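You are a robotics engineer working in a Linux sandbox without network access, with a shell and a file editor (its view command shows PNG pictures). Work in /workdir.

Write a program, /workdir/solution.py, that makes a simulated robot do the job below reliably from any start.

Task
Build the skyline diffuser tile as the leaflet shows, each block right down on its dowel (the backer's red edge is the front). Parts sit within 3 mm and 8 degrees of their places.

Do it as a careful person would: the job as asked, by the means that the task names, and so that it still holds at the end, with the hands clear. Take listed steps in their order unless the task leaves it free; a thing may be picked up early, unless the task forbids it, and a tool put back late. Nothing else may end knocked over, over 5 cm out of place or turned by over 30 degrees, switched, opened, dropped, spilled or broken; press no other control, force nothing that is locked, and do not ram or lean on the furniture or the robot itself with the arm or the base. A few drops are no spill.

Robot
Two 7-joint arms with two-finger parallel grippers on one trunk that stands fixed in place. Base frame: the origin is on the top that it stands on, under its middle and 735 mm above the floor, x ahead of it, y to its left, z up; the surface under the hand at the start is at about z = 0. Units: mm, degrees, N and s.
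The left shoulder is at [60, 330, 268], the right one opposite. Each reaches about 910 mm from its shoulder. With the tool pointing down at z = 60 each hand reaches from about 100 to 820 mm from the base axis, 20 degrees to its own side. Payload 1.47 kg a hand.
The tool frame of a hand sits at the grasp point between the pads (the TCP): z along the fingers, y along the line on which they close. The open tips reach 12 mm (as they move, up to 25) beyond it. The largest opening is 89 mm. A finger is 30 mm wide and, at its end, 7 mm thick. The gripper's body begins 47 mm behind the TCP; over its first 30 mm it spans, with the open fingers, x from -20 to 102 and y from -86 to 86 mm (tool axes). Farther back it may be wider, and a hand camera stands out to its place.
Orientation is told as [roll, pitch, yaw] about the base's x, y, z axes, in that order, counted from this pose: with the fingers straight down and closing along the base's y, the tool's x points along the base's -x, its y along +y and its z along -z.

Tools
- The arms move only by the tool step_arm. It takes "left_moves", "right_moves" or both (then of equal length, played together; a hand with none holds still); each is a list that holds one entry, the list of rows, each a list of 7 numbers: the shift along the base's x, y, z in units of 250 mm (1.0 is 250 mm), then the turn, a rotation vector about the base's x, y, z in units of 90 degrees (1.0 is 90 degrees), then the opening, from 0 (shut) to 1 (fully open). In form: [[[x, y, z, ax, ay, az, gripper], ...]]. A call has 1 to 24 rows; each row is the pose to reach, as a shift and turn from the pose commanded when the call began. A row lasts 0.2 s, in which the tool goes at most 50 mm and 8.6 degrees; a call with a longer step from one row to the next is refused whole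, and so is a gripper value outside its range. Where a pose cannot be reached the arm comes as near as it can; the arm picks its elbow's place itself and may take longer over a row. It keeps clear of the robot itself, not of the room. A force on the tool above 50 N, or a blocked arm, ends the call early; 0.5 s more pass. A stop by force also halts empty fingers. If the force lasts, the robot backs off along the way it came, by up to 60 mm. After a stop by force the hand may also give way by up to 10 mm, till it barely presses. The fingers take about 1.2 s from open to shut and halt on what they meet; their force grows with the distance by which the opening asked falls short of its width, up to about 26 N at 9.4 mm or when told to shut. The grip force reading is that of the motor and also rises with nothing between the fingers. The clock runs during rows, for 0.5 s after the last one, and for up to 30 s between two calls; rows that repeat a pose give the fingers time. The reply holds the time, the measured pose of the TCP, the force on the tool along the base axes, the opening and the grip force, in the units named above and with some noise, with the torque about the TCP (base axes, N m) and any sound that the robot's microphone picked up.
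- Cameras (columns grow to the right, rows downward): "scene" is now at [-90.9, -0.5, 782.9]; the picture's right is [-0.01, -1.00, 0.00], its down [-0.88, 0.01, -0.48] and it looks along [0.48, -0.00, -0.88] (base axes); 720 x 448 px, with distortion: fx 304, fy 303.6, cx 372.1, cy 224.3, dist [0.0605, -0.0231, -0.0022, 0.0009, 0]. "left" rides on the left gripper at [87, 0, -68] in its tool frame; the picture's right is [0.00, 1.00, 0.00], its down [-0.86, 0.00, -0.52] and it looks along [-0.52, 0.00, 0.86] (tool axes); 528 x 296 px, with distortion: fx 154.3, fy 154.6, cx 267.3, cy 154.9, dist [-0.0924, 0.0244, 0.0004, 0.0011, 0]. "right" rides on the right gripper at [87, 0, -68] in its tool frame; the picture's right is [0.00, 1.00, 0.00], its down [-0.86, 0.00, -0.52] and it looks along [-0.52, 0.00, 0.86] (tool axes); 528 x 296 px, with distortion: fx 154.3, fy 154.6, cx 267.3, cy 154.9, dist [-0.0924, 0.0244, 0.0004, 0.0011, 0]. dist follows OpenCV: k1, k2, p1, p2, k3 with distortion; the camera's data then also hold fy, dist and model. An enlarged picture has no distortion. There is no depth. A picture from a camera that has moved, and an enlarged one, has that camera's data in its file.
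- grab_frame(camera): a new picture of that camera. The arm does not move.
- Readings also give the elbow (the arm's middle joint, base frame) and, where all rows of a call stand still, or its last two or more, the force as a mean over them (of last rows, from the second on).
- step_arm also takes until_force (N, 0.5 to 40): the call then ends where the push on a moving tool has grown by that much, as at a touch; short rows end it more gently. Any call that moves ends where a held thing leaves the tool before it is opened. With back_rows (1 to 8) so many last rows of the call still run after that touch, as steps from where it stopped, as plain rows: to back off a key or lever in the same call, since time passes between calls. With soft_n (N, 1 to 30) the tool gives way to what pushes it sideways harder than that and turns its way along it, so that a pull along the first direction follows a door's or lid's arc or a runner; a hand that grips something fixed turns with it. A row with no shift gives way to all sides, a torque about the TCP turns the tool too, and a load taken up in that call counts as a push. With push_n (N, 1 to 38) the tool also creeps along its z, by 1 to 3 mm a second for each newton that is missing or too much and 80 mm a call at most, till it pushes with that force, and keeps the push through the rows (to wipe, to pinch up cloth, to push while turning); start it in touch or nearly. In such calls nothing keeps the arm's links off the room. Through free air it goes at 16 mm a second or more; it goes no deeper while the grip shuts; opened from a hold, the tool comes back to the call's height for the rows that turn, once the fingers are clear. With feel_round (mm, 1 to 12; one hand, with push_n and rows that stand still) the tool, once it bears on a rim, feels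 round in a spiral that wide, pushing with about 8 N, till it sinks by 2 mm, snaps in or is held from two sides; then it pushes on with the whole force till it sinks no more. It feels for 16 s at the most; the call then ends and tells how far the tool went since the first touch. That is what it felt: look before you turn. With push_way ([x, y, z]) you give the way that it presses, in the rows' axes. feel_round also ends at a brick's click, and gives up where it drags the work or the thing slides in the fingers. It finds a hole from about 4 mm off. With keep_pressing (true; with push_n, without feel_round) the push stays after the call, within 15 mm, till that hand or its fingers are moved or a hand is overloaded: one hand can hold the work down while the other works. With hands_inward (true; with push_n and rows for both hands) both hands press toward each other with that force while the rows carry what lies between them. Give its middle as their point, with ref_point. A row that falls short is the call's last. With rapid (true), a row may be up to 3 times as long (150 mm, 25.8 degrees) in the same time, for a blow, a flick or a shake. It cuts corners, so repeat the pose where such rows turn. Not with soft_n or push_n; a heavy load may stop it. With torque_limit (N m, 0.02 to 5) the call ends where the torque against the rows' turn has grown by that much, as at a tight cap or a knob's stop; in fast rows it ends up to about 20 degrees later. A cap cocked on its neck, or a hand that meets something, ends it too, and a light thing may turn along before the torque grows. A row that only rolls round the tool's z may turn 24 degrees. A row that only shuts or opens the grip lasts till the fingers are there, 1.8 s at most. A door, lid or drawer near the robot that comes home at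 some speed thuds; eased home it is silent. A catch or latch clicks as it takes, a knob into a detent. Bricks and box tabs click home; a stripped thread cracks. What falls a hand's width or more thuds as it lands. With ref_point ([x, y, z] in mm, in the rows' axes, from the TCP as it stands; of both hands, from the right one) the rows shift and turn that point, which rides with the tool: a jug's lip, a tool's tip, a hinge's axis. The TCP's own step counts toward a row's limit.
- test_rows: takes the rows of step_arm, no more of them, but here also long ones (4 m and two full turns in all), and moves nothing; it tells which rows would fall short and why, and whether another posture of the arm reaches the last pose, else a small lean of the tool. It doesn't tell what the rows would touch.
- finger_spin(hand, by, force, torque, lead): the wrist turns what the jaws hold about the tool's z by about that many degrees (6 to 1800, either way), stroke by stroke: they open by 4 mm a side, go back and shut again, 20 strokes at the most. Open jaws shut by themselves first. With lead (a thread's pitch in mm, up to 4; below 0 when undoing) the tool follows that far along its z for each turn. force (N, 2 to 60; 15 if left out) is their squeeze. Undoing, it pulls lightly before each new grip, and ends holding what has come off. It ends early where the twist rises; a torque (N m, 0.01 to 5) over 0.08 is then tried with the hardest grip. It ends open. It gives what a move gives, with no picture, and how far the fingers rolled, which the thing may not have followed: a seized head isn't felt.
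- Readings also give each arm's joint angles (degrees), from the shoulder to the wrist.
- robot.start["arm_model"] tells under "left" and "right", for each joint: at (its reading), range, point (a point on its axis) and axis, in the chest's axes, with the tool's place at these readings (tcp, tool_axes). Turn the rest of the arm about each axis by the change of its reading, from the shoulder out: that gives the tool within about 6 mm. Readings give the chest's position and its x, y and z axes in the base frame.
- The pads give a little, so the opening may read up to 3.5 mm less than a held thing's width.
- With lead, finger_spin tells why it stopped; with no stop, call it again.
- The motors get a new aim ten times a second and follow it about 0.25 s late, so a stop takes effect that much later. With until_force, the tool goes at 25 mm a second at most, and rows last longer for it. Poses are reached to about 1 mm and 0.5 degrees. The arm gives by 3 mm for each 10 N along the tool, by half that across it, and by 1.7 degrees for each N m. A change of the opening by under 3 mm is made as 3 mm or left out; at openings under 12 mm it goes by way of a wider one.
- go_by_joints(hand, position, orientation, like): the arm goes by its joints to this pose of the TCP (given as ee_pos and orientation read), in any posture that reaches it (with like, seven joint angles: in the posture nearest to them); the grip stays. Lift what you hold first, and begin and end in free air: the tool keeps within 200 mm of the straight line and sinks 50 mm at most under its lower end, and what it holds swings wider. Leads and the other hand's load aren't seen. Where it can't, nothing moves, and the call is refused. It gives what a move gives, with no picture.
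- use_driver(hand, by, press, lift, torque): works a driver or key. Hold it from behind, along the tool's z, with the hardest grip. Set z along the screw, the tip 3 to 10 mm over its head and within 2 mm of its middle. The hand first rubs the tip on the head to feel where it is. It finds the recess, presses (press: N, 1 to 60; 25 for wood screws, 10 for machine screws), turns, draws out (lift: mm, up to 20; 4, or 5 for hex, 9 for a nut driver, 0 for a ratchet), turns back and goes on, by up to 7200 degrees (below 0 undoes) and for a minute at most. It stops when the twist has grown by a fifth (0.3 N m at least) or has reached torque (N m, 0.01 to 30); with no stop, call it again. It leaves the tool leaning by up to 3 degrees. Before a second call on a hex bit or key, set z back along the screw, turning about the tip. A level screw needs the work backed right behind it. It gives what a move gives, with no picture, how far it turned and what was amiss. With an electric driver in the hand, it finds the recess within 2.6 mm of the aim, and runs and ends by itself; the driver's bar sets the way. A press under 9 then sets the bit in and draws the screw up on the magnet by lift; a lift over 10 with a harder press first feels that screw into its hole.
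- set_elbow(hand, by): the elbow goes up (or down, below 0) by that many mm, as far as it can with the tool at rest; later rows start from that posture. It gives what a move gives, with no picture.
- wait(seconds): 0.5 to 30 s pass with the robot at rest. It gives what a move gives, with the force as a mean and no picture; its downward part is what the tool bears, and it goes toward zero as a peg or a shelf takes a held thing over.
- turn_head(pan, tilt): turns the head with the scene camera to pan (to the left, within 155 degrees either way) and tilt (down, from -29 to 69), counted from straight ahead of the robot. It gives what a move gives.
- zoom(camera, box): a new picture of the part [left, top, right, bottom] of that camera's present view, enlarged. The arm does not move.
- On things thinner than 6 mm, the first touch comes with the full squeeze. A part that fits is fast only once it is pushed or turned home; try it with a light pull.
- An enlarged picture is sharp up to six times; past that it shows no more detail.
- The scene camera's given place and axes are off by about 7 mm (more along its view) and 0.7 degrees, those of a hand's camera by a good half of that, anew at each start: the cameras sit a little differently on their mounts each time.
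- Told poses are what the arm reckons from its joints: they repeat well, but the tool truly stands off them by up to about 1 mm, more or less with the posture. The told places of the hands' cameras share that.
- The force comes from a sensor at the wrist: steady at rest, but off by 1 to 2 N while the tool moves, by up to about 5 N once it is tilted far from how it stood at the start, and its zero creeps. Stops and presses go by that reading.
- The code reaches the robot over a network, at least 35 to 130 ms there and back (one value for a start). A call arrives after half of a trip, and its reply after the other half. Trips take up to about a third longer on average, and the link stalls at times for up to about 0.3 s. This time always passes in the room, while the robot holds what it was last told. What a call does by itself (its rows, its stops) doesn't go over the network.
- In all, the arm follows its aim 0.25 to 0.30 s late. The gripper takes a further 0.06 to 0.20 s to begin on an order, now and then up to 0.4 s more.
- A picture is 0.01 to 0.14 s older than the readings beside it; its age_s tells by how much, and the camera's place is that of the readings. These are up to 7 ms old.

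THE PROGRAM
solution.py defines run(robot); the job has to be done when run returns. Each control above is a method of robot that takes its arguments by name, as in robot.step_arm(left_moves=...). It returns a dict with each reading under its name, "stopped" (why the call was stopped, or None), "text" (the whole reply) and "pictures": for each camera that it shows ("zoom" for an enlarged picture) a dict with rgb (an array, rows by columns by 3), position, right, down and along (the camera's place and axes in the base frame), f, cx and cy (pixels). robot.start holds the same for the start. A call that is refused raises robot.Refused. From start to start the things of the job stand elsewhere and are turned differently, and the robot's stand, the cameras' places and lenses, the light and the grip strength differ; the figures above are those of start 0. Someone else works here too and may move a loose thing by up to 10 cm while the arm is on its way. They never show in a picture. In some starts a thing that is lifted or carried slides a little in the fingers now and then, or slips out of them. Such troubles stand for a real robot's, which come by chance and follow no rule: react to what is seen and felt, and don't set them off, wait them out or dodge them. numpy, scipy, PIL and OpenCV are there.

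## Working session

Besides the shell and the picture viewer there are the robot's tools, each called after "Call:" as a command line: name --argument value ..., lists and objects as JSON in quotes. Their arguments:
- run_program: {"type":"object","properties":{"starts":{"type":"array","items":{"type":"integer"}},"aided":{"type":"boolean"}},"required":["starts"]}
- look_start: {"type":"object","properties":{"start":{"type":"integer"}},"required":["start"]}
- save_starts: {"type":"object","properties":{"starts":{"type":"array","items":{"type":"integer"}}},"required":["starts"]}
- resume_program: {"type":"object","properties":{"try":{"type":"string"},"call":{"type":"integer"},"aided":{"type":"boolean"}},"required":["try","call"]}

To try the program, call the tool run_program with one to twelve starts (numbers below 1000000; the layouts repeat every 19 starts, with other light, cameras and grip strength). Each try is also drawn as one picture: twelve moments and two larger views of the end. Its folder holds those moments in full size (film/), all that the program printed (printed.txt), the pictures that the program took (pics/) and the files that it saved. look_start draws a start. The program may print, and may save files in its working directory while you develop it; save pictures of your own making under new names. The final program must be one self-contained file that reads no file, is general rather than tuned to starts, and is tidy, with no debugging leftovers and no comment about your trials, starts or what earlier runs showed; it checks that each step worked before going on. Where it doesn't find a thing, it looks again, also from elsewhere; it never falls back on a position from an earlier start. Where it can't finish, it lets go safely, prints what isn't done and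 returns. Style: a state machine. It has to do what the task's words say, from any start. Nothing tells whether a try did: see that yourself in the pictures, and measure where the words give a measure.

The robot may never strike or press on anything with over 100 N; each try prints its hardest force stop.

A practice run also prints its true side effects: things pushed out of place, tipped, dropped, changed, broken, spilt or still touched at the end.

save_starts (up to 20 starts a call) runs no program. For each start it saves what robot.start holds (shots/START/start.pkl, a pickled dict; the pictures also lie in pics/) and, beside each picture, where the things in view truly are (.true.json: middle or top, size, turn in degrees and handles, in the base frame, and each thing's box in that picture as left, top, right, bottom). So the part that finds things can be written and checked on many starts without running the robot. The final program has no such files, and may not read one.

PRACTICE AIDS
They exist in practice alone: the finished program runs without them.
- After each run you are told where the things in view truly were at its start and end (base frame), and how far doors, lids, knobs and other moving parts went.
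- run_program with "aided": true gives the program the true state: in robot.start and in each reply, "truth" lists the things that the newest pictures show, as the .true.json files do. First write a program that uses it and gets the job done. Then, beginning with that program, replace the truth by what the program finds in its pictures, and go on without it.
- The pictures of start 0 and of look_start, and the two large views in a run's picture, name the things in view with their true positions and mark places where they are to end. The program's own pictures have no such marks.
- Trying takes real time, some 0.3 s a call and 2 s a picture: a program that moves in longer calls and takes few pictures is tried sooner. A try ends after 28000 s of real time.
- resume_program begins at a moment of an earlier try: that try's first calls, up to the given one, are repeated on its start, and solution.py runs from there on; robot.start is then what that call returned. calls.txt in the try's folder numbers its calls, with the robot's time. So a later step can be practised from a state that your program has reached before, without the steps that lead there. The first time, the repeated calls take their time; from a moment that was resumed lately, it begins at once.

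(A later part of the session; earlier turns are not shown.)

```bash
cd /workdir; cat dev/p1_*.py dev/p2_*.py
```

```text
"""Build the skyline diffuser tile: set sixteen blocks on the backer's dowels as the leaflet shows.

Units are mm, degrees and N. Places are in the robot's base frame unless a name says otherwise.
"""
import collections
import enum
import functools
import itertools
from dataclasses import dataclass, replace

import cv2
import numpy as np
from scipy.ndimage import gaussian_filter1d
from scipy.spatial.transform import Rotation

# The kit. A block's kind is its index here, which is also the order of the leaflet's steps.
KINDS = ("brown one-inch", "grey two-inch", "orange three-inch", "pale four-inch")
BROWN, GREY, ORANGE, PALE = range(4)
LENGTHS = (25.4, 50.8, 76.2, 101.6)
SIDE, EDGE_RADIUS = 38.1, 0.8
PITCH = 39.3
BACKER_SIZE = (180.0, 180.0, 20.0)
PLATE_Z, DOWEL_TOP_Z, DOWEL_RADIUS = 12.0, 26.0, 4.0
CELLS = list(itertools.product(range(4), range(4)))  # (row from the back, column from the left)

UP = np.array([0.0, 0.0, 1.0])


# ---------------------------------------------------------------- geometry

def turn(axis, degrees):
    return Rotation.from_euler(axis, degrees, degrees=True).as_matrix()


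def turn_by(rotation_vector):
    return cv2.Rodrigues(np.radians(np.asarray(rotation_vector, float)))[0]


def turn_between(start, end):
    """The rotation vector, in the base frame, that takes the axes `start` to `end`."""
    return np.degrees(cv2.Rodrigues(end @ start.T)[0].ravel())


def wrap(angle, period=360.0):
    return (angle + period / 2) % period - period / 2


def unit(vectors):
    return vectors / np.maximum(np.linalg.norm(vectors, axis=-1, keepdims=True), 1e-9)


def lattice(*axes):
    return np.stack(np.meshgrid(*axes, indexing="ij"), -1).reshape(-1, len(axes)).astype(float)


@dataclass(frozen=True, eq=False)
class Pose:
    p: np.ndarray
    R: np.ndarray

    @staticmethod
    def level(x, y, z, yaw=0.0):
        return Pose(np.array([x, y, z], float), turn("z", yaw))

    def __matmul__(self, other):
        if isinstance(other, Pose):
            return Pose(self.p + self.R @ other.p, self.R @ other.R)
        return np.asarray(other, float) @ self.R.T + self.p

    @property
    def inverse(self):
        return Pose(-self.R.T @ self.p, self.R.T)

    @property
    def yaw(self):
        return np.degrees(np.arctan2(self.R[1, 0], self.R[0, 0]))

    def shifted(self, by):
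        return Pose(self.p + by, self.R)

    def at_height(self, z):
        return self.shifted(UP * (z - self.p[2]))

    def nudged(self, change):
        """This pose after a shift and a rotation vector, both in its own axes."""
        return self @ Pose(np.asarray(change[:3], float), turn_by(change[3:]))

    def toward(self, other, part):
        return Pose(self.p + part * (other.p - self.p), turn_by(part * turn_between(self.R, other.R)) @ self.R)


def along(poses, mm, degrees):
    """Poses on the straight lines through the given ones, after the first, at most so far apart."""
    between = []
    for start, end in zip(poses, poses[1:]):
        steps = int(max(np.linalg.norm(end.p - start.p) / mm, np.linalg.norm(turn_between(start.R, end.R)) / degrees)) + 1
        between += [start.toward(end, (n + 1) / steps) for n in range(steps)]
    return between


@dataclass(frozen=True, eq=False)
class Box:
    """A cuboid about its middle. A block's own z runs along its length, away from the hole."""
    pose: Pose
    size: tuple
    kind: int = -1

    @staticmethod
    def block(kind, pose):
        return Box(pose, (SIDE, SIDE, LENGTHS[kind]), kind)

    @property
    def half(self):
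        return np.array(self.size) / 2

    def corners(self):
        return self.pose @ (lattice((-1, 1), (-1, 1), (-1, 1)) * self.half)

    def bounds(self):
        return self.corners.min(0), self.corners.max(0)

    @property
    def bottom(self):
        return self.bounds[0][2]

    @property
    def top(self):
        return self.bounds[1][2]

    @property
    def upright(self):
        return self.pose.R[2, 2] > 0.99

    def carried(self, frame):
        return replace(self, pose=frame @ self.pose)

    def nudged(self, *change):
        return replace(self, pose=self.pose.nudged(change))

    def grown(self, by):
        return replace(self, size=tuple(np.array(self.size) + 2 * np.asarray(by)))

    def distance(self, points):
        """Of each point from the surface; below zero inside."""
        out = np.abs(self.pose.inverse @ points) - self.half
        return np.linalg.norm(np.maximum(out, 0), axis=-1) + np.minimum(out.max(-1), 0)

    def skin(self, spacing):
        """Points all over the surface."""
        points = lattice(*[np.linspace(-h, h, int(np.ceil(2 * h / spacing)) + 1) for h in self.half])
        return self.pose @ points[(np.abs(points) > self.half - 1e-6).any(1)]

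    def entry(self, eye, points):
        """Where the line from the eye to each point enters the box, as a part of its length; else infinity."""
        start = self.pose.inverse @ eye
        way = self.pose.inverse @ points - start + 1e-9
        a, b = (-self.half - start) / way, (self.half - start) / way
        enters, leaves = np.minimum(a, b).max(-1), np.maximum(a, b).min(-1)
        return np.where((enters < leaves) & (leaves > 0), enters, np.inf)

    def hides(self, eye, points):
        return self.entry(eye, points) < 1

    def outline(self, eye, creases=True, count=7):
        """Points on the edges that the eye sees, and the edges' directions, in the box's own axes."""
        eye = self.pose.inverse @ eye
        radius = EDGE_RADIUS if self.kind >= 0 else 0.0
        points, ways = [], []
        for axis, i, j in ((0, 1, 2), (1, 0, 2), (2, 0, 1)):
            for signs in np.array([(-1, -1), (-1, 1), (1, -1), (1, 1)]):
                corner = signs * self.half[[i, j]]
                sight = signs * (eye[[i, j]] - corner)
                faces = (sight > 0).sum()
                if faces == 1 or (faces == 2 and creases):
                    outward = unit(np.abs(sight[::-1]) if faces == 1 else np.ones(2))
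                    edge = np.zeros((count, 3))
                    edge[:, axis] = np.linspace(-0.8, 0.8, count) * self.half[axis]
                    edge[:, [i, j]] = corner - radius * signs * (1 - outward)
                    points.append(edge)
                    ways.append(np.tile(np.eye(3)[axis], (count, 1)))
        return np.vstack(points), np.vstack(ways)

    def faces(self, eye):
        """Points on the faces that are turned to the eye, in the base frame."""
        eye = self.pose.inverse @ eye
        spots = lattice((-0.6, 0, 0.6), (-0.6, 0, 0.6))
        seen = [np.insert(spots, axis, np.sign(eye[axis]), axis=1) for axis in range(3)
                if abs(eye[axis]) - self.half[axis] > 0.15 * np.linalg.norm(eye)]
        return self.pose @ (np.vstack(seen) * self.half)


class Pillar(Box):
    """A round column that just fills its box."""

    def distance(self, points):
        local = self.pose.inverse @ points
        return np.maximum(np.linalg.norm(local[..., :2], axis=-1) - self.half[0], np.abs(local[..., 2]) - self.half[2])


def box_between(low, high, kind=-1):
    return Box(Pose(np.add(low, high) / 2, np.eye(3)), tuple(np.abs(np.subtract(high, low))), kind)


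TABLE = box_between((-500, -1500, -100), (1500, 1500, 0))


def apart(a, b):
    """The level distance between the middles of two boxes."""
    return np.linalg.norm((a.pose.p - b.pose.p)[:2])


def overlap(a, b):
    return a.distance(b.pose.p) < 60 and a.distance(b.grown(-4).skin(15)).min() < 0


def area_round(point, reach):
    """An area of the table, as (least x, most x, least y, most y)."""
    return point[0] - reach, point[0] + reach, point[1] - reach, point[1] + reach


def area_corners(area, height):
    return lattice(area[:2], area[2:], (0, height))


def inside(area, box):
    return area[0] < box.pose.p[0] < area[1] and area[2] < box.pose.p[1] < area[3]


def cell_offset(cell):
    """A dowel's place in the backer's axes, whose x points away from the red edge."""
    return np.array([1.5 - cell[0], 1.5 - cell[1], 0.0]) * PITCH


def seated(backer, cell, kind):
    """A block as it sits right down on the dowel of this cell."""
    pose = backer.pose @ Pose(cell_offset(cell), np.eye(3))
    return Box.block(kind, pose.at_height(PLATE_Z + LENGTHS[kind] / 2))


# ---------------------------------------------------------------- pictures

def camera_pose(picture):
    return Pose(np.array(picture["position"], float),
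                np.column_stack([picture["right"], picture["down"], picture["along"]]))


def read_pixels(image, pixels):
    flat = np.clip(pixels, -1, 4000).reshape(-1, 2).astype(np.float32)
    parts = [cv2.remap(image, part[:, None], None, cv2.INTER_LINEAR, borderMode=cv2.BORDER_REPLICATE)
             for part in np.array_split(flat, len(flat) // 30000 + 1) if len(part)]
    return np.concatenate(parts or [image[:0, :1]]).reshape(pixels.shape[:-1] + image.shape[2:])


def opponent(rgb):
    """Brightness, red against green, green against blue."""
    red, green, blue = np.moveaxis(rgb, -1, 0)
    return np.stack([(red + green + blue) / 3, red - green, green - blue], -1)


def kind_colours(hue):
    light, red, yellow = np.moveaxis(hue, -1, 0)
    return np.stack([(red > 0.14) & (yellow < 0.42) & (light < -0.55) & (red < 0.65),
                     (np.abs(red) < 0.075) & (yellow < 0.06) & (light < -0.24) & (light > -1.6),
                     (red > 0.18) & (yellow > 0.42),
                     (red > 0.015) & (red < 0.2) & (yellow > -0.01) & (yellow < 0.45) & (light > -1.0)], -1)


class View:
    """An enlarged (undistorted) picture, with colours taken relative to the bare table."""

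    def __init__(self, picture, mount_error=np.zeros(6), covers=()):
        self.told = camera_pose(picture)
        self.camera = self.told.nudged(mount_error)
        self.focal = picture["f"]
        self.middle = np.array([picture["cx"], picture["cy"]])
        self.covers = list(covers)
        rgb = picture["rgb"].astype(np.float32)
        self.size = np.array(rgb.shape[1::-1])
        rgb = (rgb + 2) / (self.table_colour(rgb) + 2)
        self.tone = opponent(rgb) * np.float32([1.0, 1.8, 1.3])
        self.hue = opponent(np.log(cv2.GaussianBlur(rgb, (0, 0), 1.5)))

    def table_colour(self, rgb):
        pixels = self.project(lattice(np.arange(60, 470, 6), np.arange(-460, 460, 6), [0]))
        colours = read_pixels(cv2.blur(rgb, (3, 3)), pixels[self.contains(pixels)])
        colours = colours if len(colours) > 100 else rgb[::4, ::4].reshape(-1, 3)
        for channel, keep in ((colours[:, 1], 65), (colours[:, 1] / (colours[:, 0] + 1), 60)):
            colours = np.where((channel >= np.nanpercentile(channel, 100 - keep))[:, None], colours, np.nan)
        return np.nan_to_num(np.nanmedian(colours, 0), nan=128).astype(np.float32)

    @property
    def eye(self):
        return self.camera.p

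    def project(self, points, camera=None):
        local = (camera or self.camera).inverse @ points
        return self.middle + self.focal * local[..., :2] / np.maximum(local[..., 2:], 1.0)

    def rays(self, pixels):
        return unit(np.insert((pixels - self.middle) / self.focal, 2, 1.0, axis=-1)) @ self.camera.R.T

    def onto_level(self, pixels, z):
        rays = self.rays(pixels)
        return self.eye + rays * (z - self.eye[2]) / rays[..., 2:]

    def contains(self, pixels, margin=3):
        return ((pixels >= margin) & (pixels < self.size - margin)).all(-1)

    def sees(self, points, behind=()):
        seen = self.contains(self.project(points))
        for box in [*self.covers, *behind]:
            seen &= ~box.hides(self.eye, points)
        return seen

    def pixels_per_mm(self, point):
        return self.focal / np.linalg.norm(point - self.eye)

    def nearest_edges(self, pixels, normals, reach):
        """How far along its normal the clearest edge lies from each pixel, and its contrast."""
        steps = np.arange(-np.ceil(reach) - 4, np.ceil(reach) + 4.1, 0.5)
        line = pixels[:, None] + normals[:, None] * steps[:, None]
        along = normals[:, None, ::-1] * [1, -1]
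        profile = read_pixels(self.tone, np.stack([line + k * along for k in range(-3, 4)])).mean(0)
        contrast = 7 * np.linalg.norm(gaussian_filter1d(profile, 2.2, axis=1, order=1), axis=2)
        left, here, right = contrast[:, :-2], contrast[:, 1:-1], contrast[:, 2:]
        steps = steps[1:-1]
        peaks = (here >= left) & (here >= right) & (np.abs(steps) <= reach + 0.5)
        merit = peaks * np.sqrt(here) * np.exp(-0.7 * (steps / reach) ** 2)
        best = np.arange(len(pixels)), merit.argmax(1)
        fine = 0.25 * (right - left)[best] / np.maximum((2 * here - left - right)[best], 1e-6)
        return steps[best[1]] + np.clip(fine, -0.25, 0.25), (here * peaks)[best]

    def colours(self, points):
        """For each point and each kind of block, whether the picture has that kind's colour there."""
        return kind_colours(read_pixels(self.hue, self.project(points)))

    def red_bars(self):
        """The pixels of each patch of the backer's red, the largest first."""
        red = (self.hue[..., 1] > 0.55) & (self.hue[..., 2] < 0.35)
        _, labels, stats, _ = cv2.connectedComponentsWithStats(red.astype(np.uint8))
        order = [n for n in np.argsort(-stats[:, 4]) if n > 0 and stats[n, 4] > 40]
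        return [np.argwhere(labels == n)[:, ::-1].astype(float) for n in order[:12]]


CLEAR_EDGE = 0.03


def fit_edges(views, x, spread, reaches, poses, features, slack=0.3):
    """Adjust the unknowns x till a model's edges lie on the edges in the views.

    poses(x, view) gives the model's and the camera's pose; features(pose, view) gives points on the
    visible edges and their directions. spread is how far x may be off; reaches and slack are in mm.
    Returns x and the share of the edges that the pictures bear out.
    """
    first, x, spread = np.array(x, float), np.array(x, float), np.array(spread, float)
    support = 0.0

    def project(x, view, points):
        pose, camera = poses(x, view)
        return view.project(pose @ points, camera)

    def misses(x):
        return np.concatenate([((project(x, view, points) - edge) * normals).sum(1) / scale
                               for view, points, edge, normals, scale in found])

    for reach in reaches:
        found, contrasts, blur = [], [], []
        for view in views:
            pose = poses(x, view)[0]
            points, ways = features(pose, view)
            if not len(points):
                continue
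            pixels, scale = project(x, view, points), view.pixels_per_mm(pose.p)
            normals = unit(project(x, view, points + ways) - pixels)[:, ::-1] * [1, -1]
            offsets, contrast = view.nearest_edges(pixels, normals, max(reach * scale, 1.5))
            found.append((view, points, pixels + normals * offsets[:, None], normals, scale))
            contrasts.append(contrast)
< truncated lines 380-448 >
...spots) // 2000
    spots = spots + UP * LENGTHS[kind]
    spots = spots[view.sees(spots, fixed)]
    spots = spots[view.colours(spots)[:, kind]]
    ring = 9 * lattice((-1, 0, 1), (-1, 0, 1), [0])
    spots = spots[view.colours(spots[:, None] + ring)[..., kind].mean(1) > 0.6]
    if not len(spots):
        return []
    outward = np.array([(1, 0, 0), (-1, 0, 0), (0, 1, 0), (0, -1, 0)])[:, None]
    rim = (outward + outward[..., [1, 0, 2]] * np.linspace(-0.7, 0.7, 5)[:, None]) * SIDE / 2
    tone = cv2.GaussianBlur(view.tone, (0, 0), max(1.0, view.pixels_per_mm(spots.mean(0))))
    yaws = np.arange(0, 90, 7.5)
    scores = []
    for yaw in yaws:
        rims = [spots[:, None, None] + (rim + step * outward) @ turn("z", yaw).T for step in (-2.5, 2.5)]
        inner, outer = read_pixels(tone, view.project(np.array(rims)))
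        scores.append(np.log(np.minimum(np.linalg.norm(inner - outer, axis=-1), 0.3) + 0.02).mean((1, 2)))
    best, scores = np.argmax(scores, 0), np.max(scores, 0)
    against_table = np.all([np.isinf(box.entry(view.eye, spots)) for box in fixed], axis=0)
    guesses = []
    for group in (against_table, ~against_table):
        for _ in range(count):
            n = np.where(group, scores, -np.inf).argmax()
            if group[n] and scores[n] > np.log(0.05):
                guesses.append(Box.block(kind, Pose.level(*spots[n, :2], LENGTHS[kind] / 2, yaws[best[n]])))
                scores[np.linalg.norm(spots - spots[n], axis=1) < 11] = -np.inf
    return guesses


def rate_block(views, block, behind, reaches=(4, 2, 1), spread=LEVEL):
    """The block fitted to the views, and how well edges and colour bear it out."""
    block, support = fit_box(views, block, reaches, spread, behind)
    signs = (0.2 + colour_share(views, block, behind), 0.55 + share_shown(views, block, behind),
             0.65 + 4 * outline_contrast(views, block, behind))
    return block, support * np.minimum(signs, 1).prod()


def find_blocks(views, area, fixed, known):
    """The known blocks that are still there and others that stand in the area, each with its rating."""
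    spots = lattice(np.arange(*area[:2], 3), np.arange(*area[2:], 3), [0])
    for box in fixed:
        spots = spots[box.distance(spots + UP * 5) > 12]
    guesses = list(known)
    for view, kind in itertools.product(views, range(4)):
        guesses += [guess for guess in standing_guesses(view, kind, spots, fixed)
                    if not any(guess.kind == other.kind and apart(guess, other) < 2 for other in guesses[len(known):])]
    left = [rate_block(views, guess, fixed) for guess in guesses]
    found, behind = [], list(fixed)
    while left:
        block, score = left.pop(int(np.argmax([score for _, score in left])))
        if score < 0.55:
            break
        found.append((block, score))
        behind.append(block.grown(1.0))
        left = [rate_block(views, guess, behind, (3, 1.5, 1))
                if any(block.hides(view.eye, guess.skin(20)).any() for view in views) else (guess, score)
                for guess, score in left if score > 0.15 and not overlap(block, guess)]
    return found


# ---------------------------------------------------------------- finding a fallen block

class Traces:
    """Where a view has one kind's colour: +1 if nothing known accounts for it, -1 where it has not."""

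    def __init__(self, view, kind, known):
        self.view = view
        hue = view.hue[::2, ::2]
        ahead = view.eye + view.rays(2.0 * np.moveaxis(np.indices(hue.shape[:2]), 0, -1)[..., ::-1])
        boxes = [TABLE, *view.covers, *known]
        ranges = np.array([box.entry(view.eye, ahead) for box in boxes])
        alike = np.array([box.kind == kind or (box.kind < 0 and box is not TABLE) for box in boxes])[ranges.argmin(0)]
        signs = np.where(kind_colours(hue)[..., kind], np.where(alike, 0.25, 1.0), -1.0)
        self.signs = cv2.GaussianBlur(signs.astype(np.float32), (0, 0), 1.0)
        self.ranges = np.minimum(ranges.min(0), 5000).astype(np.float32)

    def at(self, points):
        """The sign at each point; zero where it is out of sight."""
        pixels = self.view.project(points)
        in_front = np.linalg.norm(points - self.view.eye, axis=-1) < read_pixels(self.ranges, pixels / 2) + 2
        return read_pixels(self.signs, pixels / 2) * (in_front & self.view.contains(pixels))


def outline_scores(traces, kind, places, turns):
    """For blocks at these places and turns, the mean area that they cover of the traces."""
    half = np.array([SIDE, SIDE, LENGTHS[kind]]) / 2
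    normals = np.vstack([np.eye(3), -np.eye(3)])
    spots = lattice(*[(-0.75, -0.25, 0.25, 0.75)] * 2)
    spots = np.array([np.insert(spots, n % 3, normals[n].sum(), axis=1) for n in range(6)]) * half
    points = places[:, None, None] + np.einsum("nij,fsj->nfsi", turns, spots)
    areas = np.tile(4 * half.prod() / half, 2)
    scores = 0.0
    for trace in traces:
        facing = np.einsum("nij,fj,ni->nf", turns, normals, unit(trace.view.eye - places))
        scores += (np.maximum(facing, 0) * areas * trace.at(points).mean(-1)).sum(1) / len(traces)
    return scores - 100 * np.maximum(np.abs(turns[:, 2]) @ half - places[:, 2], 0)


def fallen_guesses(views, kind, known, area):
    """Blocks in any pose that cover the unexplained colour best, found by trial and improvement."""
    traces = [Traces(view, kind, known) for view in views]
    spots = lattice(np.arange(*area[:2], 8), np.arange(*area[2:], 8), np.arange(15, 150, 10))
    merit = sum(trace.at(spots + offset) for trace in traces for offset in 7 * np.vstack([np.eye(3), -np.eye(3)]))
    random = np.random.default_rng(0)
    places = np.repeat(spots[np.argsort(-merit)[:150]], 2, axis=0)
    turns = Rotation.random(len(places), random_state=0).as_matrix()
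    for size in np.geomspace(10, 1, 14):
        count, steps = len(places), random.normal(size=(len(places), 16, 6)) * size * np.linspace(0, 1, 16)[:, None]
        places = (places[:, None] + steps[..., :3]).reshape(-1, 3)
        turns = Rotation.from_rotvec(3 * steps[..., 3:].reshape(-1, 3), degrees=True).as_matrix() @ turns.repeat(16, 0)
        scores = outline_scores(traces, kind, places, turns)
        best = 16 * np.arange(count) + scores.reshape(count, 16).argmax(1)
        best = best[np.argsort(-scores[best])][:max(40, int(0.8 * count))]
        places, turns, scores = places[best], turns[best], scores[best]
    guesses = []
    for place, axes in zip(places[scores > 100], turns):
        guess = Box.block(kind, Pose(place, axes))
        if all(np.abs(other.distance(guess.corners)).max() > 4 for other in guesses):
            guesses.append(guess)
    return guesses[:12]


def laid_flat(block):
    """The block exactly flat on the table, if it nearly is."""
    axis = np.abs(block.pose.R[2]).argmax()
    normal = block.pose.R[:, axis] * np.sign(block.pose.R[2, axis])
    if normal[2] < 0.995 or block.pose.p[2] > block.half[axis] + 3:
        return block
    flat = Rotation.align_vectors([UP], [normal])[0].as_matrix() @ block.pose.R
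    return replace(block, pose=Pose(block.pose.p, flat).at_height(block.half[axis]))


def rests(block, known):
    """Whether the block lies on the table, on the backer's dowels or on other blocks."""
    under = [box.grown((0, 0, DOWEL_TOP_Z - PLATE_Z)) if box.top == PLATE_Z else box for box in known if box.kind >= 0]
    points = block.skin(8)
    points = points[points[:, 2] < block.pose.p[2]]
    return block.bottom > -4 and (block.bottom < 10 or any(box.distance(points).min() < 4 for box in under))


def find_fallen(views, kind, known, area):
    """A block of this kind besides the known things, however it lies; or None."""
    fits = [rate_block(views, guess, known, (6, 4, 3, 2, 1.5), (8, 8, 8, 20, 20, 20))
            for guess in fallen_guesses(views, kind, known, area)]
    fits = [(score, block) for block, score in fits
            if score > 0.55 and rests(block, known) and not any(overlap(box, block) for box in known)]
    return laid_flat(max(fits, key=lambda fit: fit[0])[1]) if fits else None


def right_way_round(view, block, behind):
    """The block with its own z pointing away from the hole; None unless the view shows an end face well."""
    end = np.sign((block.pose.inverse @ view.eye)[2])
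    middle = block.pose @ (UP * end * block.half[2])
    circle = np.array([turn("z", angle)[:, 0] for angle in range(0, 360, 30)]) @ block.pose.R.T
    rings = middle + np.array([1.5, 3, 8, 10])[:, None, None] * circle
    if end * block.pose.R[:, 2] @ unit(view.eye - middle) < 0.35 or not view.sees(rings[:3], behind).all():
        return None
    light = read_pixels(view.hue[..., 0], view.project(rings))
    has_hole = np.median(light[2:]) - np.percentile(light[:2], 20) > 0.25
    return block.nudged(0, 0, 0, 0, 180, 0) if has_hole == (end > 0) else block


# ---------------------------------------------------------------- finding the backer

def bar_on_level(view, pixels, z):
    """Middle, length and facing of a red bar at this height; the facing points away from the robot."""
    points = view.onto_level(pixels, z)[:, :2]
    way = np.linalg.eigh(np.cov(points.T))[1][:, 1]
    low, high = np.percentile((points - points.mean(0)) @ way, [0.5, 99.5])
    return points.mean(0) + way * (low + high) / 2, high - low, wrap(np.degrees(np.arctan2(way[1], way[0])) - 90, 180)


def backer_edges(pose, view):
    """The backer's outline and the flanks of its dowels."""
    points, ways = Box(pose, BACKER_SIZE).outline(view.eye, creases=False, count=16)
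    points, ways = [points], [ways]
    for cell in CELLS:
        sight = (pose.inverse @ view.eye - cell_offset(cell))
        heading = np.arctan2(sight[1], sight[0])
        angles = heading + np.radians([-120, -90, -60, -20, 20, 60, 90, 120])
        heights = np.array([23.5, 18, 12, 12, 12, 12, 18, 23.5]) - BACKER_SIZE[2] / 2
        cos, sin = np.cos(angles), np.sin(angles)
        points.append(cell_offset(cell) + np.column_stack([DOWEL_RADIUS * cos, DOWEL_RADIUS * sin, heights]))
        ways.append(0.1 * np.column_stack([-sin, cos, 0 * cos]))
    points, ways = np.vstack(points), np.vstack(ways)
    seen = view.sees(pose @ points)
    return points[seen], ways[seen]


def backer_at(x, y, yaw):
    return Box(Pose.level(x, y, BACKER_SIZE[2] / 2, yaw), BACKER_SIZE)


def backer_behind_bar(view, pixels, facing):
    """The backer whose red edge this bar would be, if its length fits."""
    middle, length, yaw = bar_on_level(view, pixels, BACKER_SIZE[2] - 1)
    if abs(length - BACKER_SIZE[1]) < 20:
        return backer_at(*(middle + 85 * turn("z", yaw + facing)[:2, 0]), yaw + facing)


def onto_dowels(view, backer):
    """The backer shifted to where the view shows sixteen reddish spots in its grid."""
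    dowels = np.array([(backer.pose @ cell_offset(cell)) * [1, 1, 0] for cell in CELLS]) + UP * (PLATE_Z + 7)
    shifts = lattice(np.arange(-30, 31, 1.5), np.arange(-30, 31, 1.5), [0])
    red = cv2.GaussianBlur(view.hue[..., 1], (0, 0), 1.5 * view.pixels_per_mm(backer.pose.p))
    ring = np.array([turn("z", backer.pose.yaw + yaw)[:, 0] for yaw in range(0, 360, 45)])
    pixels = view.project(dowels + shifts[:, None])
    around = read_pixels(red, view.project(dowels[:, None] + 12 * ring + shifts[:, None, None])).max(-1)
    scores = (np.sqrt(np.clip(read_pixels(red, pixels) - around, 0, 0.1)) * view.contains(pixels)).sum(1)
    return replace(backer, pose=backer.pose.shifted(shifts[scores.argmax()]))


def calibrate(pictures, backer, doubt, mount_doubt):
    """The backer and the camera's mounting error that together explain the pictures, and their support.

    The backer may be off by `doubt`, the camera by `mount_doubt` and by three times that along its view.
    """
    def poses(x, view):
        return backer_at(*x[:3]).pose, view.told.nudged(x[3:])

    spread = np.r_[doubt, doubt, doubt / 4, mount_doubt * np.array([1, 1, 3, 0.12, 0.12, 0.12])]
    fits = []
    for depth in mount_doubt * np.array([0, 2.5, -2.5, 5, -5]):
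        views = [View(picture, [0, 0, depth, 0, 0, 0]) for picture in pictures]
        shifts = np.concatenate([(onto_dowels(view, backer).pose.p - backer.pose.p)[:2] for view in views])
        terms = np.vstack([np.hstack([np.eye(2), -view.camera.R[:2, :2]]) for view in views])
        x = np.linalg.solve(terms.T @ terms + np.diag(spread[[0, 1, 3, 4]] ** -2), terms.T @ shifts)
        first = [*backer.pose.p[:2] + x[:2], backer.pose.yaw, *x[2:], depth, 0, 0, 0]
        fits.append(fit_edges(views, first, spread, (3, 3, 2, 1.5, 1, 0.7), poses, backer_edges))
    x, support = max(fits, key=lambda fit: fit[1])
    return backer_at(*x[:3]), x[3:], support


def find_backer(picture):
    view = View(picture)
    for pixels, facing in itertools.product(view.red_bars(), (0, 180)):
        guess = backer_behind_bar(view, pixels, facing)
        if guess:
            backer, _, support = calibrate([picture], guess, 20, 7)
            if support > 0.6:
                return backer


def fit_tile(view, backer, placed):
    """The backer as this one view shows it, going by the blocks on it as well."""
    def edges(pose, view):
        shift = pose @ backer.pose.inverse
        blocks = [block.carried(shift) for block in placed]
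        points, ways = backer_edges(pose, view)
        for block in blocks:
            own, own_ways = block.outline(view.eye, creases=False)
            frame = pose.inverse @ block.pose
            points, ways = np.vstack([points, frame @ own]), np.vstack([ways, own_ways @ frame.R.T])
        seen = view.sees(pose @ points, [block.grown(-0.7) for block in blocks])
        return points[seen], ways[seen]

    x, support = fit_edges([view], [*backer.pose.p[:2], backer.pose.yaw], (0.7, 0.7, 0.2), (1.5, 1, 0.7),
                           lambda x, view: (backer_at(*x).pose, view.camera), edges)
    return backer_at(*x), support


def fit_held(view, block):
    """A held block where the view shows it between the pads, also if it has slid or swung in them."""
    def fit(slides, swings, freedom, creases=True):
        spread = (3, 0.1, freedom[0], 0.1, freedom[1], 0.1)
        starts = [block.nudged(*slide * down, 0, swing, 0) for slide in slides for swing in swings]
        return max((fit_box([view], start, (4, 2, 1, 0.7), spread, in_base_axes=False, creases=creases)
                    for start in starts), key=lambda fit: fit[1])

    down = -unit(block.pose.R[2] * [1, 0, 1])
    firm, firm_support = fit([0], [0], (0.15, 0.15), creases=False)
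    slid, slid_support = fit((0, 5, 10, 15), [0], (4, 0.15))
    swung, support = fit((0, 5, 10, 15), (0, 6, -6, 14, -14), (4, 4))
    swing = np.linalg.norm(turn_between(block.pose.R, swung.pose.R))
    if swing > 2 and support > max(firm_support, slid_support, 0.6) + 0.13:
        return swung
    if np.linalg.norm(slid.pose.p - firm.pose.p) > 2.4 and slid_support > max(firm_support, 0.6) + 0.04:
        return slid
    return firm
```

```bash
cd /workdir; sed -n 135,212p dev/p2_see.py; cat dev/p3_*.py dev/p4_*.py
```

```text
            normals = unit(project(x, view, points + ways) - pixels)[:, ::-1] * [1, -1]
            offsets, contrast = view.nearest_edges(pixels, normals, max(reach * scale, 1.5))
            found.append((view, points, pixels + normals * offsets[:, None], normals, scale))
            contrasts.append(contrast)
            blur.append(np.full(len(points), max(slack, 0.5 / scale)))
        if not found:
            return x, 0.0
        contrast, blur = np.concatenate(contrasts), np.concatenate(blur)
        slopes = np.column_stack([(misses(x + step) - misses(x)) / 0.01 for step in 0.01 * np.eye(len(x))])
        for _ in range(4):
            miss = misses(x)
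            weights = np.minimum(contrast / (2 * CLEAR_EDGE), 1) ** 2 / (blur ** 2 + (reach / 5) ** 2 + miss ** 2)
            x = x - np.linalg.solve(slopes.T @ (weights[:, None] * slopes) + np.diag(spread ** -2),
                                    slopes.T @ (weights * miss) + (x - first) / spread ** 2)
        support = np.mean((np.abs(misses(x)) < 2.2 * blur) & (contrast > CLEAR_EDGE))
    return x, support


def fit_box(views, box, reaches, spread, behind=(), in_base_axes=True, creases=True):
    """The box moved onto its edges in the views, and the share of them that was found."""
    free = np.flatnonzero(spread)

    def moved(x):
        change = np.zeros(6)
        change[free] = x
        if in_base_axes:
            return Pose(box.pose.p + change[:3], turn_by(change[3:]) @ box.pose.R)
        return box.pose.nudged(change)

    def edges(pose, view):
        points, ways = replace(box, pose=pose).outline(view.eye, creases)
        seen = view.sees(pose @ points, behind)
        keep = seen if seen.sum() >= 14 else np.zeros_like(seen)
        return points[keep], ways[keep]

    x, support = fit_edges(views, np.zeros(len(free)), np.array(spread)[free], reaches,
                           lambda x, view: (moved(x), view.camera), edges, slack=0.3 if len(views) == 1 else 0.7)
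    return replace(box, pose=moved(x)), support


def share_shown(views, block, behind):
    """The most of the block's faces that one of the views has in sight."""
    return max(view.sees(block.faces(view.eye), behind).mean() for view in views)


def colour_share(views, block, behind=()):
    """How much of what is in sight of the block has its colour."""
    points = [block.faces(view.eye) for view in views]
    right = np.concatenate([view.colours(spots)[view.sees(spots, behind), block.kind]
                            for view, spots in zip(views, points)])
    return right.mean() if len(right) >= 5 else 0.0


def outline_contrast(views, block, behind):
    """The contrast that most of the block's outline has at least; a shadow's is weak."""
    contrasts = [np.zeros(1)]
    for view in views:
        points, ways = block.outline(view.eye, creases=False)
        seen = view.sees(block.pose @ points, behind)
        if seen.any():
            pixels, ahead = view.project(block.pose @ np.array([points[seen], (points + ways)[seen]]))
            contrasts.append(view.nearest_edges(pixels, unit(ahead - pixels)[:, ::-1] * [1, -1], 1.5)[1])
    return np.percentile(np.concatenate(contrasts), 33)


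# ---------------------------------------------------------------- finding standing blocks

LEVEL = (10, 10, 0, 0, 0, 15)  # how far a block may be off that keeps its height and its tilt


def standing_guesses(view, kind, spots, fixed):
    """Blocks at the spots where a patch of this kind's colour has the edges of its upper face."""
    count = 8 + len(spots) // 2000
    spots = spots + UP * LENGTHS[kind]
    spots = spots[view.sees(spots, fixed)]
    spots = spots[view.colours(spots)[:, kind]]
    ring = 9 * lattice((-1, 0, 1), (-1, 0, 1), [0])
    spots = spots[view.colours(spots[:, None] + ring)[..., kind].mean(1) > 0.6]


# ---------------------------------------------------------------- reading the leaflet

SHEET = (2.0, 420.0, 297.0)
PLAN_MIDDLE = np.array([0.0, -128.0, 64.0 - SHEET[2] / 2])  # of the view from above, in the sheet's axes
PLAN_PITCH = 22.3
LEAN = 30.0


def leaflet_at(x, y, yaw, lean):
    foot = Pose(np.array([x, y, 1.0]), turn("z", yaw) @ turn("y", lean))
    return Box(foot @ Pose.level(0, 0, SHEET[2] / 2), SHEET)


def leaflet_edges(pose, view):
    """The sheet's outline and the lines between the squares of its plan."""
    points, ways = Box(pose, SHEET).outline(view.eye, creases=False, count=12)
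    lines = PLAN_PITCH * lattice([0], (-2, -1, 0, 1, 2), (-1.5, -0.5, 0.5, 1.5))
    points = np.vstack([points, PLAN_MIDDLE + lines, PLAN_MIDDLE + lines[:, [0, 2, 1]]])
    ways = np.vstack([ways, np.repeat([[0, 0, 1], [0, 1, 0]], len(lines), axis=0)])
    seen = view.sees(pose @ points)
    return points[seen], ways[seen]


PLAN_SPOTS = np.array([PLAN_MIDDLE + PLAN_PITCH * np.array([0, 1.5 - column, 1.5 - row])
                       + 6 * lattice([0], (-1, 1), (-1, 1)) for row, column in CELLS])


def plan_shares(view, spots):
    """For each square of the plan and each kind of block, the share of the square that has its colour."""
    return (view.colours(spots) & view.sees(spots)[..., None]).mean(-2)


def leaflet_guesses(view, backer):
    """Places behind the backer where a leaflet's plan would have four squares of each colour."""
    middles = backer.pose.p * [1, 1, 0] + lattice(np.arange(110, 320, 6), np.arange(-360, 361, 6), [0])
    guesses = []
    for yaw in np.arange(-18, 19, 6) + backer.pose.yaw:
        spots = leaflet_at(0, 0, yaw, LEAN).pose @ PLAN_SPOTS
        feet = middles - spots.mean((0, 1)) * [1, 1, 0]
        shares = np.sort(plan_shares(view, spots + feet[:, None, None]), axis=1)
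        scores = (shares[:, -4:].sum(1) - shares[:, :-4].sum(1))[:, :3].sum(1)
        guesses.append((scores.max(), [*feet[scores.argmax(), :2], yaw, LEAN]))
    return [guess for score, guess in sorted(guesses, reverse=True)[:3] if score > 6]


def read_leaflet(view, backer):
    """The leaflet and the kind of block for each cell; None unless its plan clearly shows four of each."""
    fits = [fit_edges([view], guess, (10, 10, 4, 5), (8, 6, 4, 3, 2),
                      lambda x, view: (leaflet_at(*x).pose, view.camera), leaflet_edges)
            for guess in leaflet_guesses(view, backer)]
    for x, support in sorted(fits, key=lambda fit: -fit[1]):
        shares = plan_shares(view, leaflet_at(*x).pose @ PLAN_SPOTS)
        kinds = shares.argmax(1)
        if support > 0.5 and shares.max(1).min() >= 0.5 and np.bincount(kinds).tolist() == [4] * 4:
            return leaflet_at(*x), dict(zip(CELLS, kinds.tolist()))


# ---------------------------------------------------------------- the robot

DOWN = np.diag([-1.0, 1.0, -1.0])  # the tool's axes at orientation zero
FINGERTIP = 24.5  # beyond the TCP, at a block's width
FULL_OPENING = 89.0


def tool_down(x, y, z, yaw):
    return Pose(np.array([x, y, z], float), turn("z", yaw) @ DOWN)


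def fingers(opening):
    tip, half = np.interp(opening, (SIDE, 55, FULL_OPENING), (FINGERTIP, 22.3, 12)), opening / 2
    return [box_between((-x, side * half, tip - low), (x, side * (half + thick), tip - high)) for side in (1, -1)
            for x, thick, low, high in ((15, 7, 0, 9), (16, 14, 9, 40), (20, 35, 40, 56), (20, 52, 56, 72))]


@functools.lru_cache
def hand_points(opening):
    """Points all over the fingers, the gripper's body, its camera and the wrist, in the tool frame."""
    wide = np.interp(opening, (SIDE, FULL_OPENING), (77, 86))
    body = [box_between((-21, -wide, -77), (21, wide, -47)), box_between((-38, -wide, -100), (38, wide, -77)),
            box_between((21, -21, -110), (102, 21, -46)), box_between((-42, -42, -280), (42, 42, -100))]
    return np.vstack([part.skin(5) for part in fingers(opening)] + [part.skin(13) for part in body])


def zoom_box(picture, camera, points):
    """The part of a camera's full picture that holds these points."""
    local = camera.inverse @ points
    flat = np.clip(local[:, :2] / np.maximum(local[:, 2:], 1.0), -2, 2)
    radius = (flat ** 2).sum(1, keepdims=True)
    k1, k2 = picture["dist"][:2]
    pixels = [picture["cx"], picture["cy"]] + picture["f"] * flat * np.clip(1 + k1 * radius + k2 * radius ** 2, 0.8, 1.2)
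    size = np.array(picture["rgb"].shape[1::-1])
    return [int(n) for n in (*np.clip(pixels.min(0), 0, size - 30), *np.clip(pixels.max(0), 30, size))]


class Link:
    """The robot together with its newest readings."""

    def __init__(self, robot):
        self.robot, self.start, self.readings = robot, robot.start, dict(robot.start)

    def call(self, control, **arguments):
        """The reply, or None if the call was refused."""
        try:
            reply = getattr(self.robot, control)(**arguments)
        except self.robot.Refused:
            return None
        self.readings.update(reply)
        return reply

    def zoom(self, name, camera, points):
        box = zoom_box(self.start["pictures"][name], camera, np.array(points, float))
        return self.robot.zoom(camera=name, box=box)["pictures"]["zoom"]


class Chain:
    """The kinematics of one arm."""

    def __init__(self, model, chest):
        self.at, self.limits = np.array(model["at"]), np.array(model["range"])
        self.points, self.axes = chest @ model["point"], unit(np.array(model["axis"])) @ chest.R.T
        self.tool = chest @ Pose(np.array(model["tcp"]), np.array(model["tool_axes"]).T)

    def forward(self, joints):
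        """A point on each joint's axis, the axes, and the tool's pose."""
        moved, points, axes = Pose(np.zeros(3), np.eye(3)), [], []
        for point, axis, angle in zip(self.points, self.axes, joints - self.at):
            points.append(moved @ point)
            axes.append(moved.R @ axis)
            R = moved.R @ turn_by(axis * angle)
            moved = Pose(points[-1] - R @ point, R)
        return np.array(points), np.array(axes), moved @ self.tool

    def solve(self, goal, seed, fixed=()):
        """The joint angles that reach the goal by the least motion from the seed, or None."""
        joints, free = np.array(seed, float), np.setdiff1d(range(7), fixed)
        for _ in range(15):
            points, axes, tool = self.forward(joints)
            miss = np.r_[goal.p - tool.p, 200 * cv2.Rodrigues(goal.R @ tool.R.T)[0].ravel()]
            if np.abs(miss).max() < 2.0:
                return joints
            slopes = np.vstack([np.cross(axes, tool.p - points).T, 200 * axes.T])[:, free]
            step = np.degrees(np.linalg.solve(slopes @ slopes.T + 9 * np.eye(6), miss) @ slopes)
            joints[free] += step * min(1, 25 / np.abs(step).max())

    def within_limits(self, joints):
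        return joints is not None and (joints > self.limits[:, 0] + 6).all() and (joints < self.limits[:, 1] - 6).all()

    def limbs(self, joints):
        """Points from the elbow to the wrist."""
        return np.linspace(*self.forward(joints)[0][3:5], 8)


class Arm:
    def __init__(self, link, name):
        self.link, self.name, self.side = link, name, 1 if name == "left" else -1
        start = link.start
        chest = Pose(np.array(start["chest position"]), np.array(start["chest axes"]).T)
        self.chain = Chain(start["arm_model"][name], chest)
        self.shoulder = self.chain.points[0]
        self.mount = self.pose.inverse @ camera_pose(start["pictures"][name])
        self.mount_error = np.zeros(6)
        self.commanded, self.opening = self.pose, FULL_OPENING
        self.home = tool_down(self.shoulder[0] + 320, self.shoulder[1], 540, 45 * self.side)
        self.backer = None  # as this arm's own readings place it

    def read(self, what):
        return np.array(self.link.readings[f"{self.name}_{what}"], float)

    @property
    def pose(self):
        return Pose(self.read("ee_pos"), turn("xyz", self.read("orientation")) @ DOWN)

    def posture(self, pose, twist=0):
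        """Joint angles for a pose with the elbow up, or None. A twisted forearm reaches closer to the arm's foot."""
        out = pose @ [0, 0, -200] - self.shoulder
        swing = np.degrees(np.arctan2(-self.side * out[1], out[0]))
        roll = 180 + swing + self.side * Pose(pose.p, pose.R @ DOWN).yaw
        wrist = [twist, -50, wrap(roll + 180)] if twist else [0, 50, wrap(roll)]
        joints = self.chain.solve(pose, [swing, 0, 0, 130, *wrist], fixed=[4 if twist else 2])
        if joints is not None:
            joints[6] = wrap(joints[6])
        return joints if self.chain.within_limits(joints) else None

    def travel(self, pose, twist=0):
        """Go to a pose high over the table by the joints; tells whether the hand got there."""
        joints = self.posture(pose, twist)
        orientation = Rotation.from_matrix(pose.R @ DOWN).as_euler("xyz", degrees=True)
        reply = joints is not None and self.link.call(
            "go_by_joints", hand=self.name, position=pose.p.tolist(), orientation=orientation.tolist(),
            like=joints.tolist())
        return bool(reply) and self.arrived(pose)

    def is_at(self, pose):
        here = self.pose
        return np.linalg.norm(pose.p - here.p) < 3 and np.linalg.norm(turn_between(here.R, pose.R)) < 1.5

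    def arrived(self, pose):
        self.commanded = pose if self.is_at(pose) else self.pose
        return self.commanded is pose

    def rows(self, poses):
        start = self.commanded
        rows = [[*(pose.p - start.p) / 250, *turn_between(start.R, pose.R) / 90, self.opening / FULL_OPENING]
                for pose in poses]
        return {f"{self.name}_moves": [np.array(rows).tolist()]}

    def can_follow(self, poses):
        reply = self.link.call("test_rows", **self.rows(poses))
        return bool(reply) and "fall short" not in reply["text"]

    def move(self, *goals, step=30.0, **options):
        """Along straight lines through the goals; tells whether nothing stopped the hand."""
        poses = along([self.commanded, *goals], step, 6)
        for first in range(0, len(poses), 23):
            part = poses[first:first + 23]
            reply = self.link.call("step_arm", **self.rows(part + part[-1:]), **options)
            if not reply:
                return False
            if reply["stopped"]:
                self.arrived(part[-1].at_height(self.pose.p[2]))
                return False
            if not self.arrived(part[-1]):
                return False
        return True

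    def back_off(self, by):
        """Go slowly up; tells whether the hand rose. A push before it leaves the motors' aim some mm too low."""
        height = self.pose.p[2]
        self.move(self.commanded.shifted(UP * by), step=7.0)
        self.commanded = self.pose
        return self.pose.p[2] > height + by - 11

    def feel_down(self, z, step=2.5):
        """Go down slowly to this height; tells whether the way was free."""
        return self.move(self.commanded.at_height(z), step=step, until_force=4)

    def press(self, push, z):
        """Push down for a moment, giving way to the sides; tells which way from the TCP the push met height z."""
        before = self.read("wrist_force"), self.read("torque")
        self.link.call("step_arm", **self.rows([self.commanded] * 8), push_n=push, push_way=[0, 0, -1], soft_n=1.5)
        self.commanded = self.pose
        force = self.read("wrist_force") - before[0]
        torque = 1000 * (self.read("torque") - before[1]) - np.cross(UP * (z - self.pose.p[2]), force)
        return np.array([-torque[1], torque[0], 0]) / max(force[2], 1.0)

    def set_opening(self, opening):
        self.opening = opening
        self.move(self.commanded)

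    @property
    def holds_block(self):
        return self.opening == 0 and abs(self.read("gripper_width") - SIDE) < 2.5

    def picture(self, points):
        return self.link.zoom(self.name, self.pose @ self.mount, points)

    def view(self, points):
        covers = [part.carried(self.pose).grown(1.0) for part in fingers(float(self.read("gripper_width")))]
        return View(self.picture(points), self.mount_error, covers)
```

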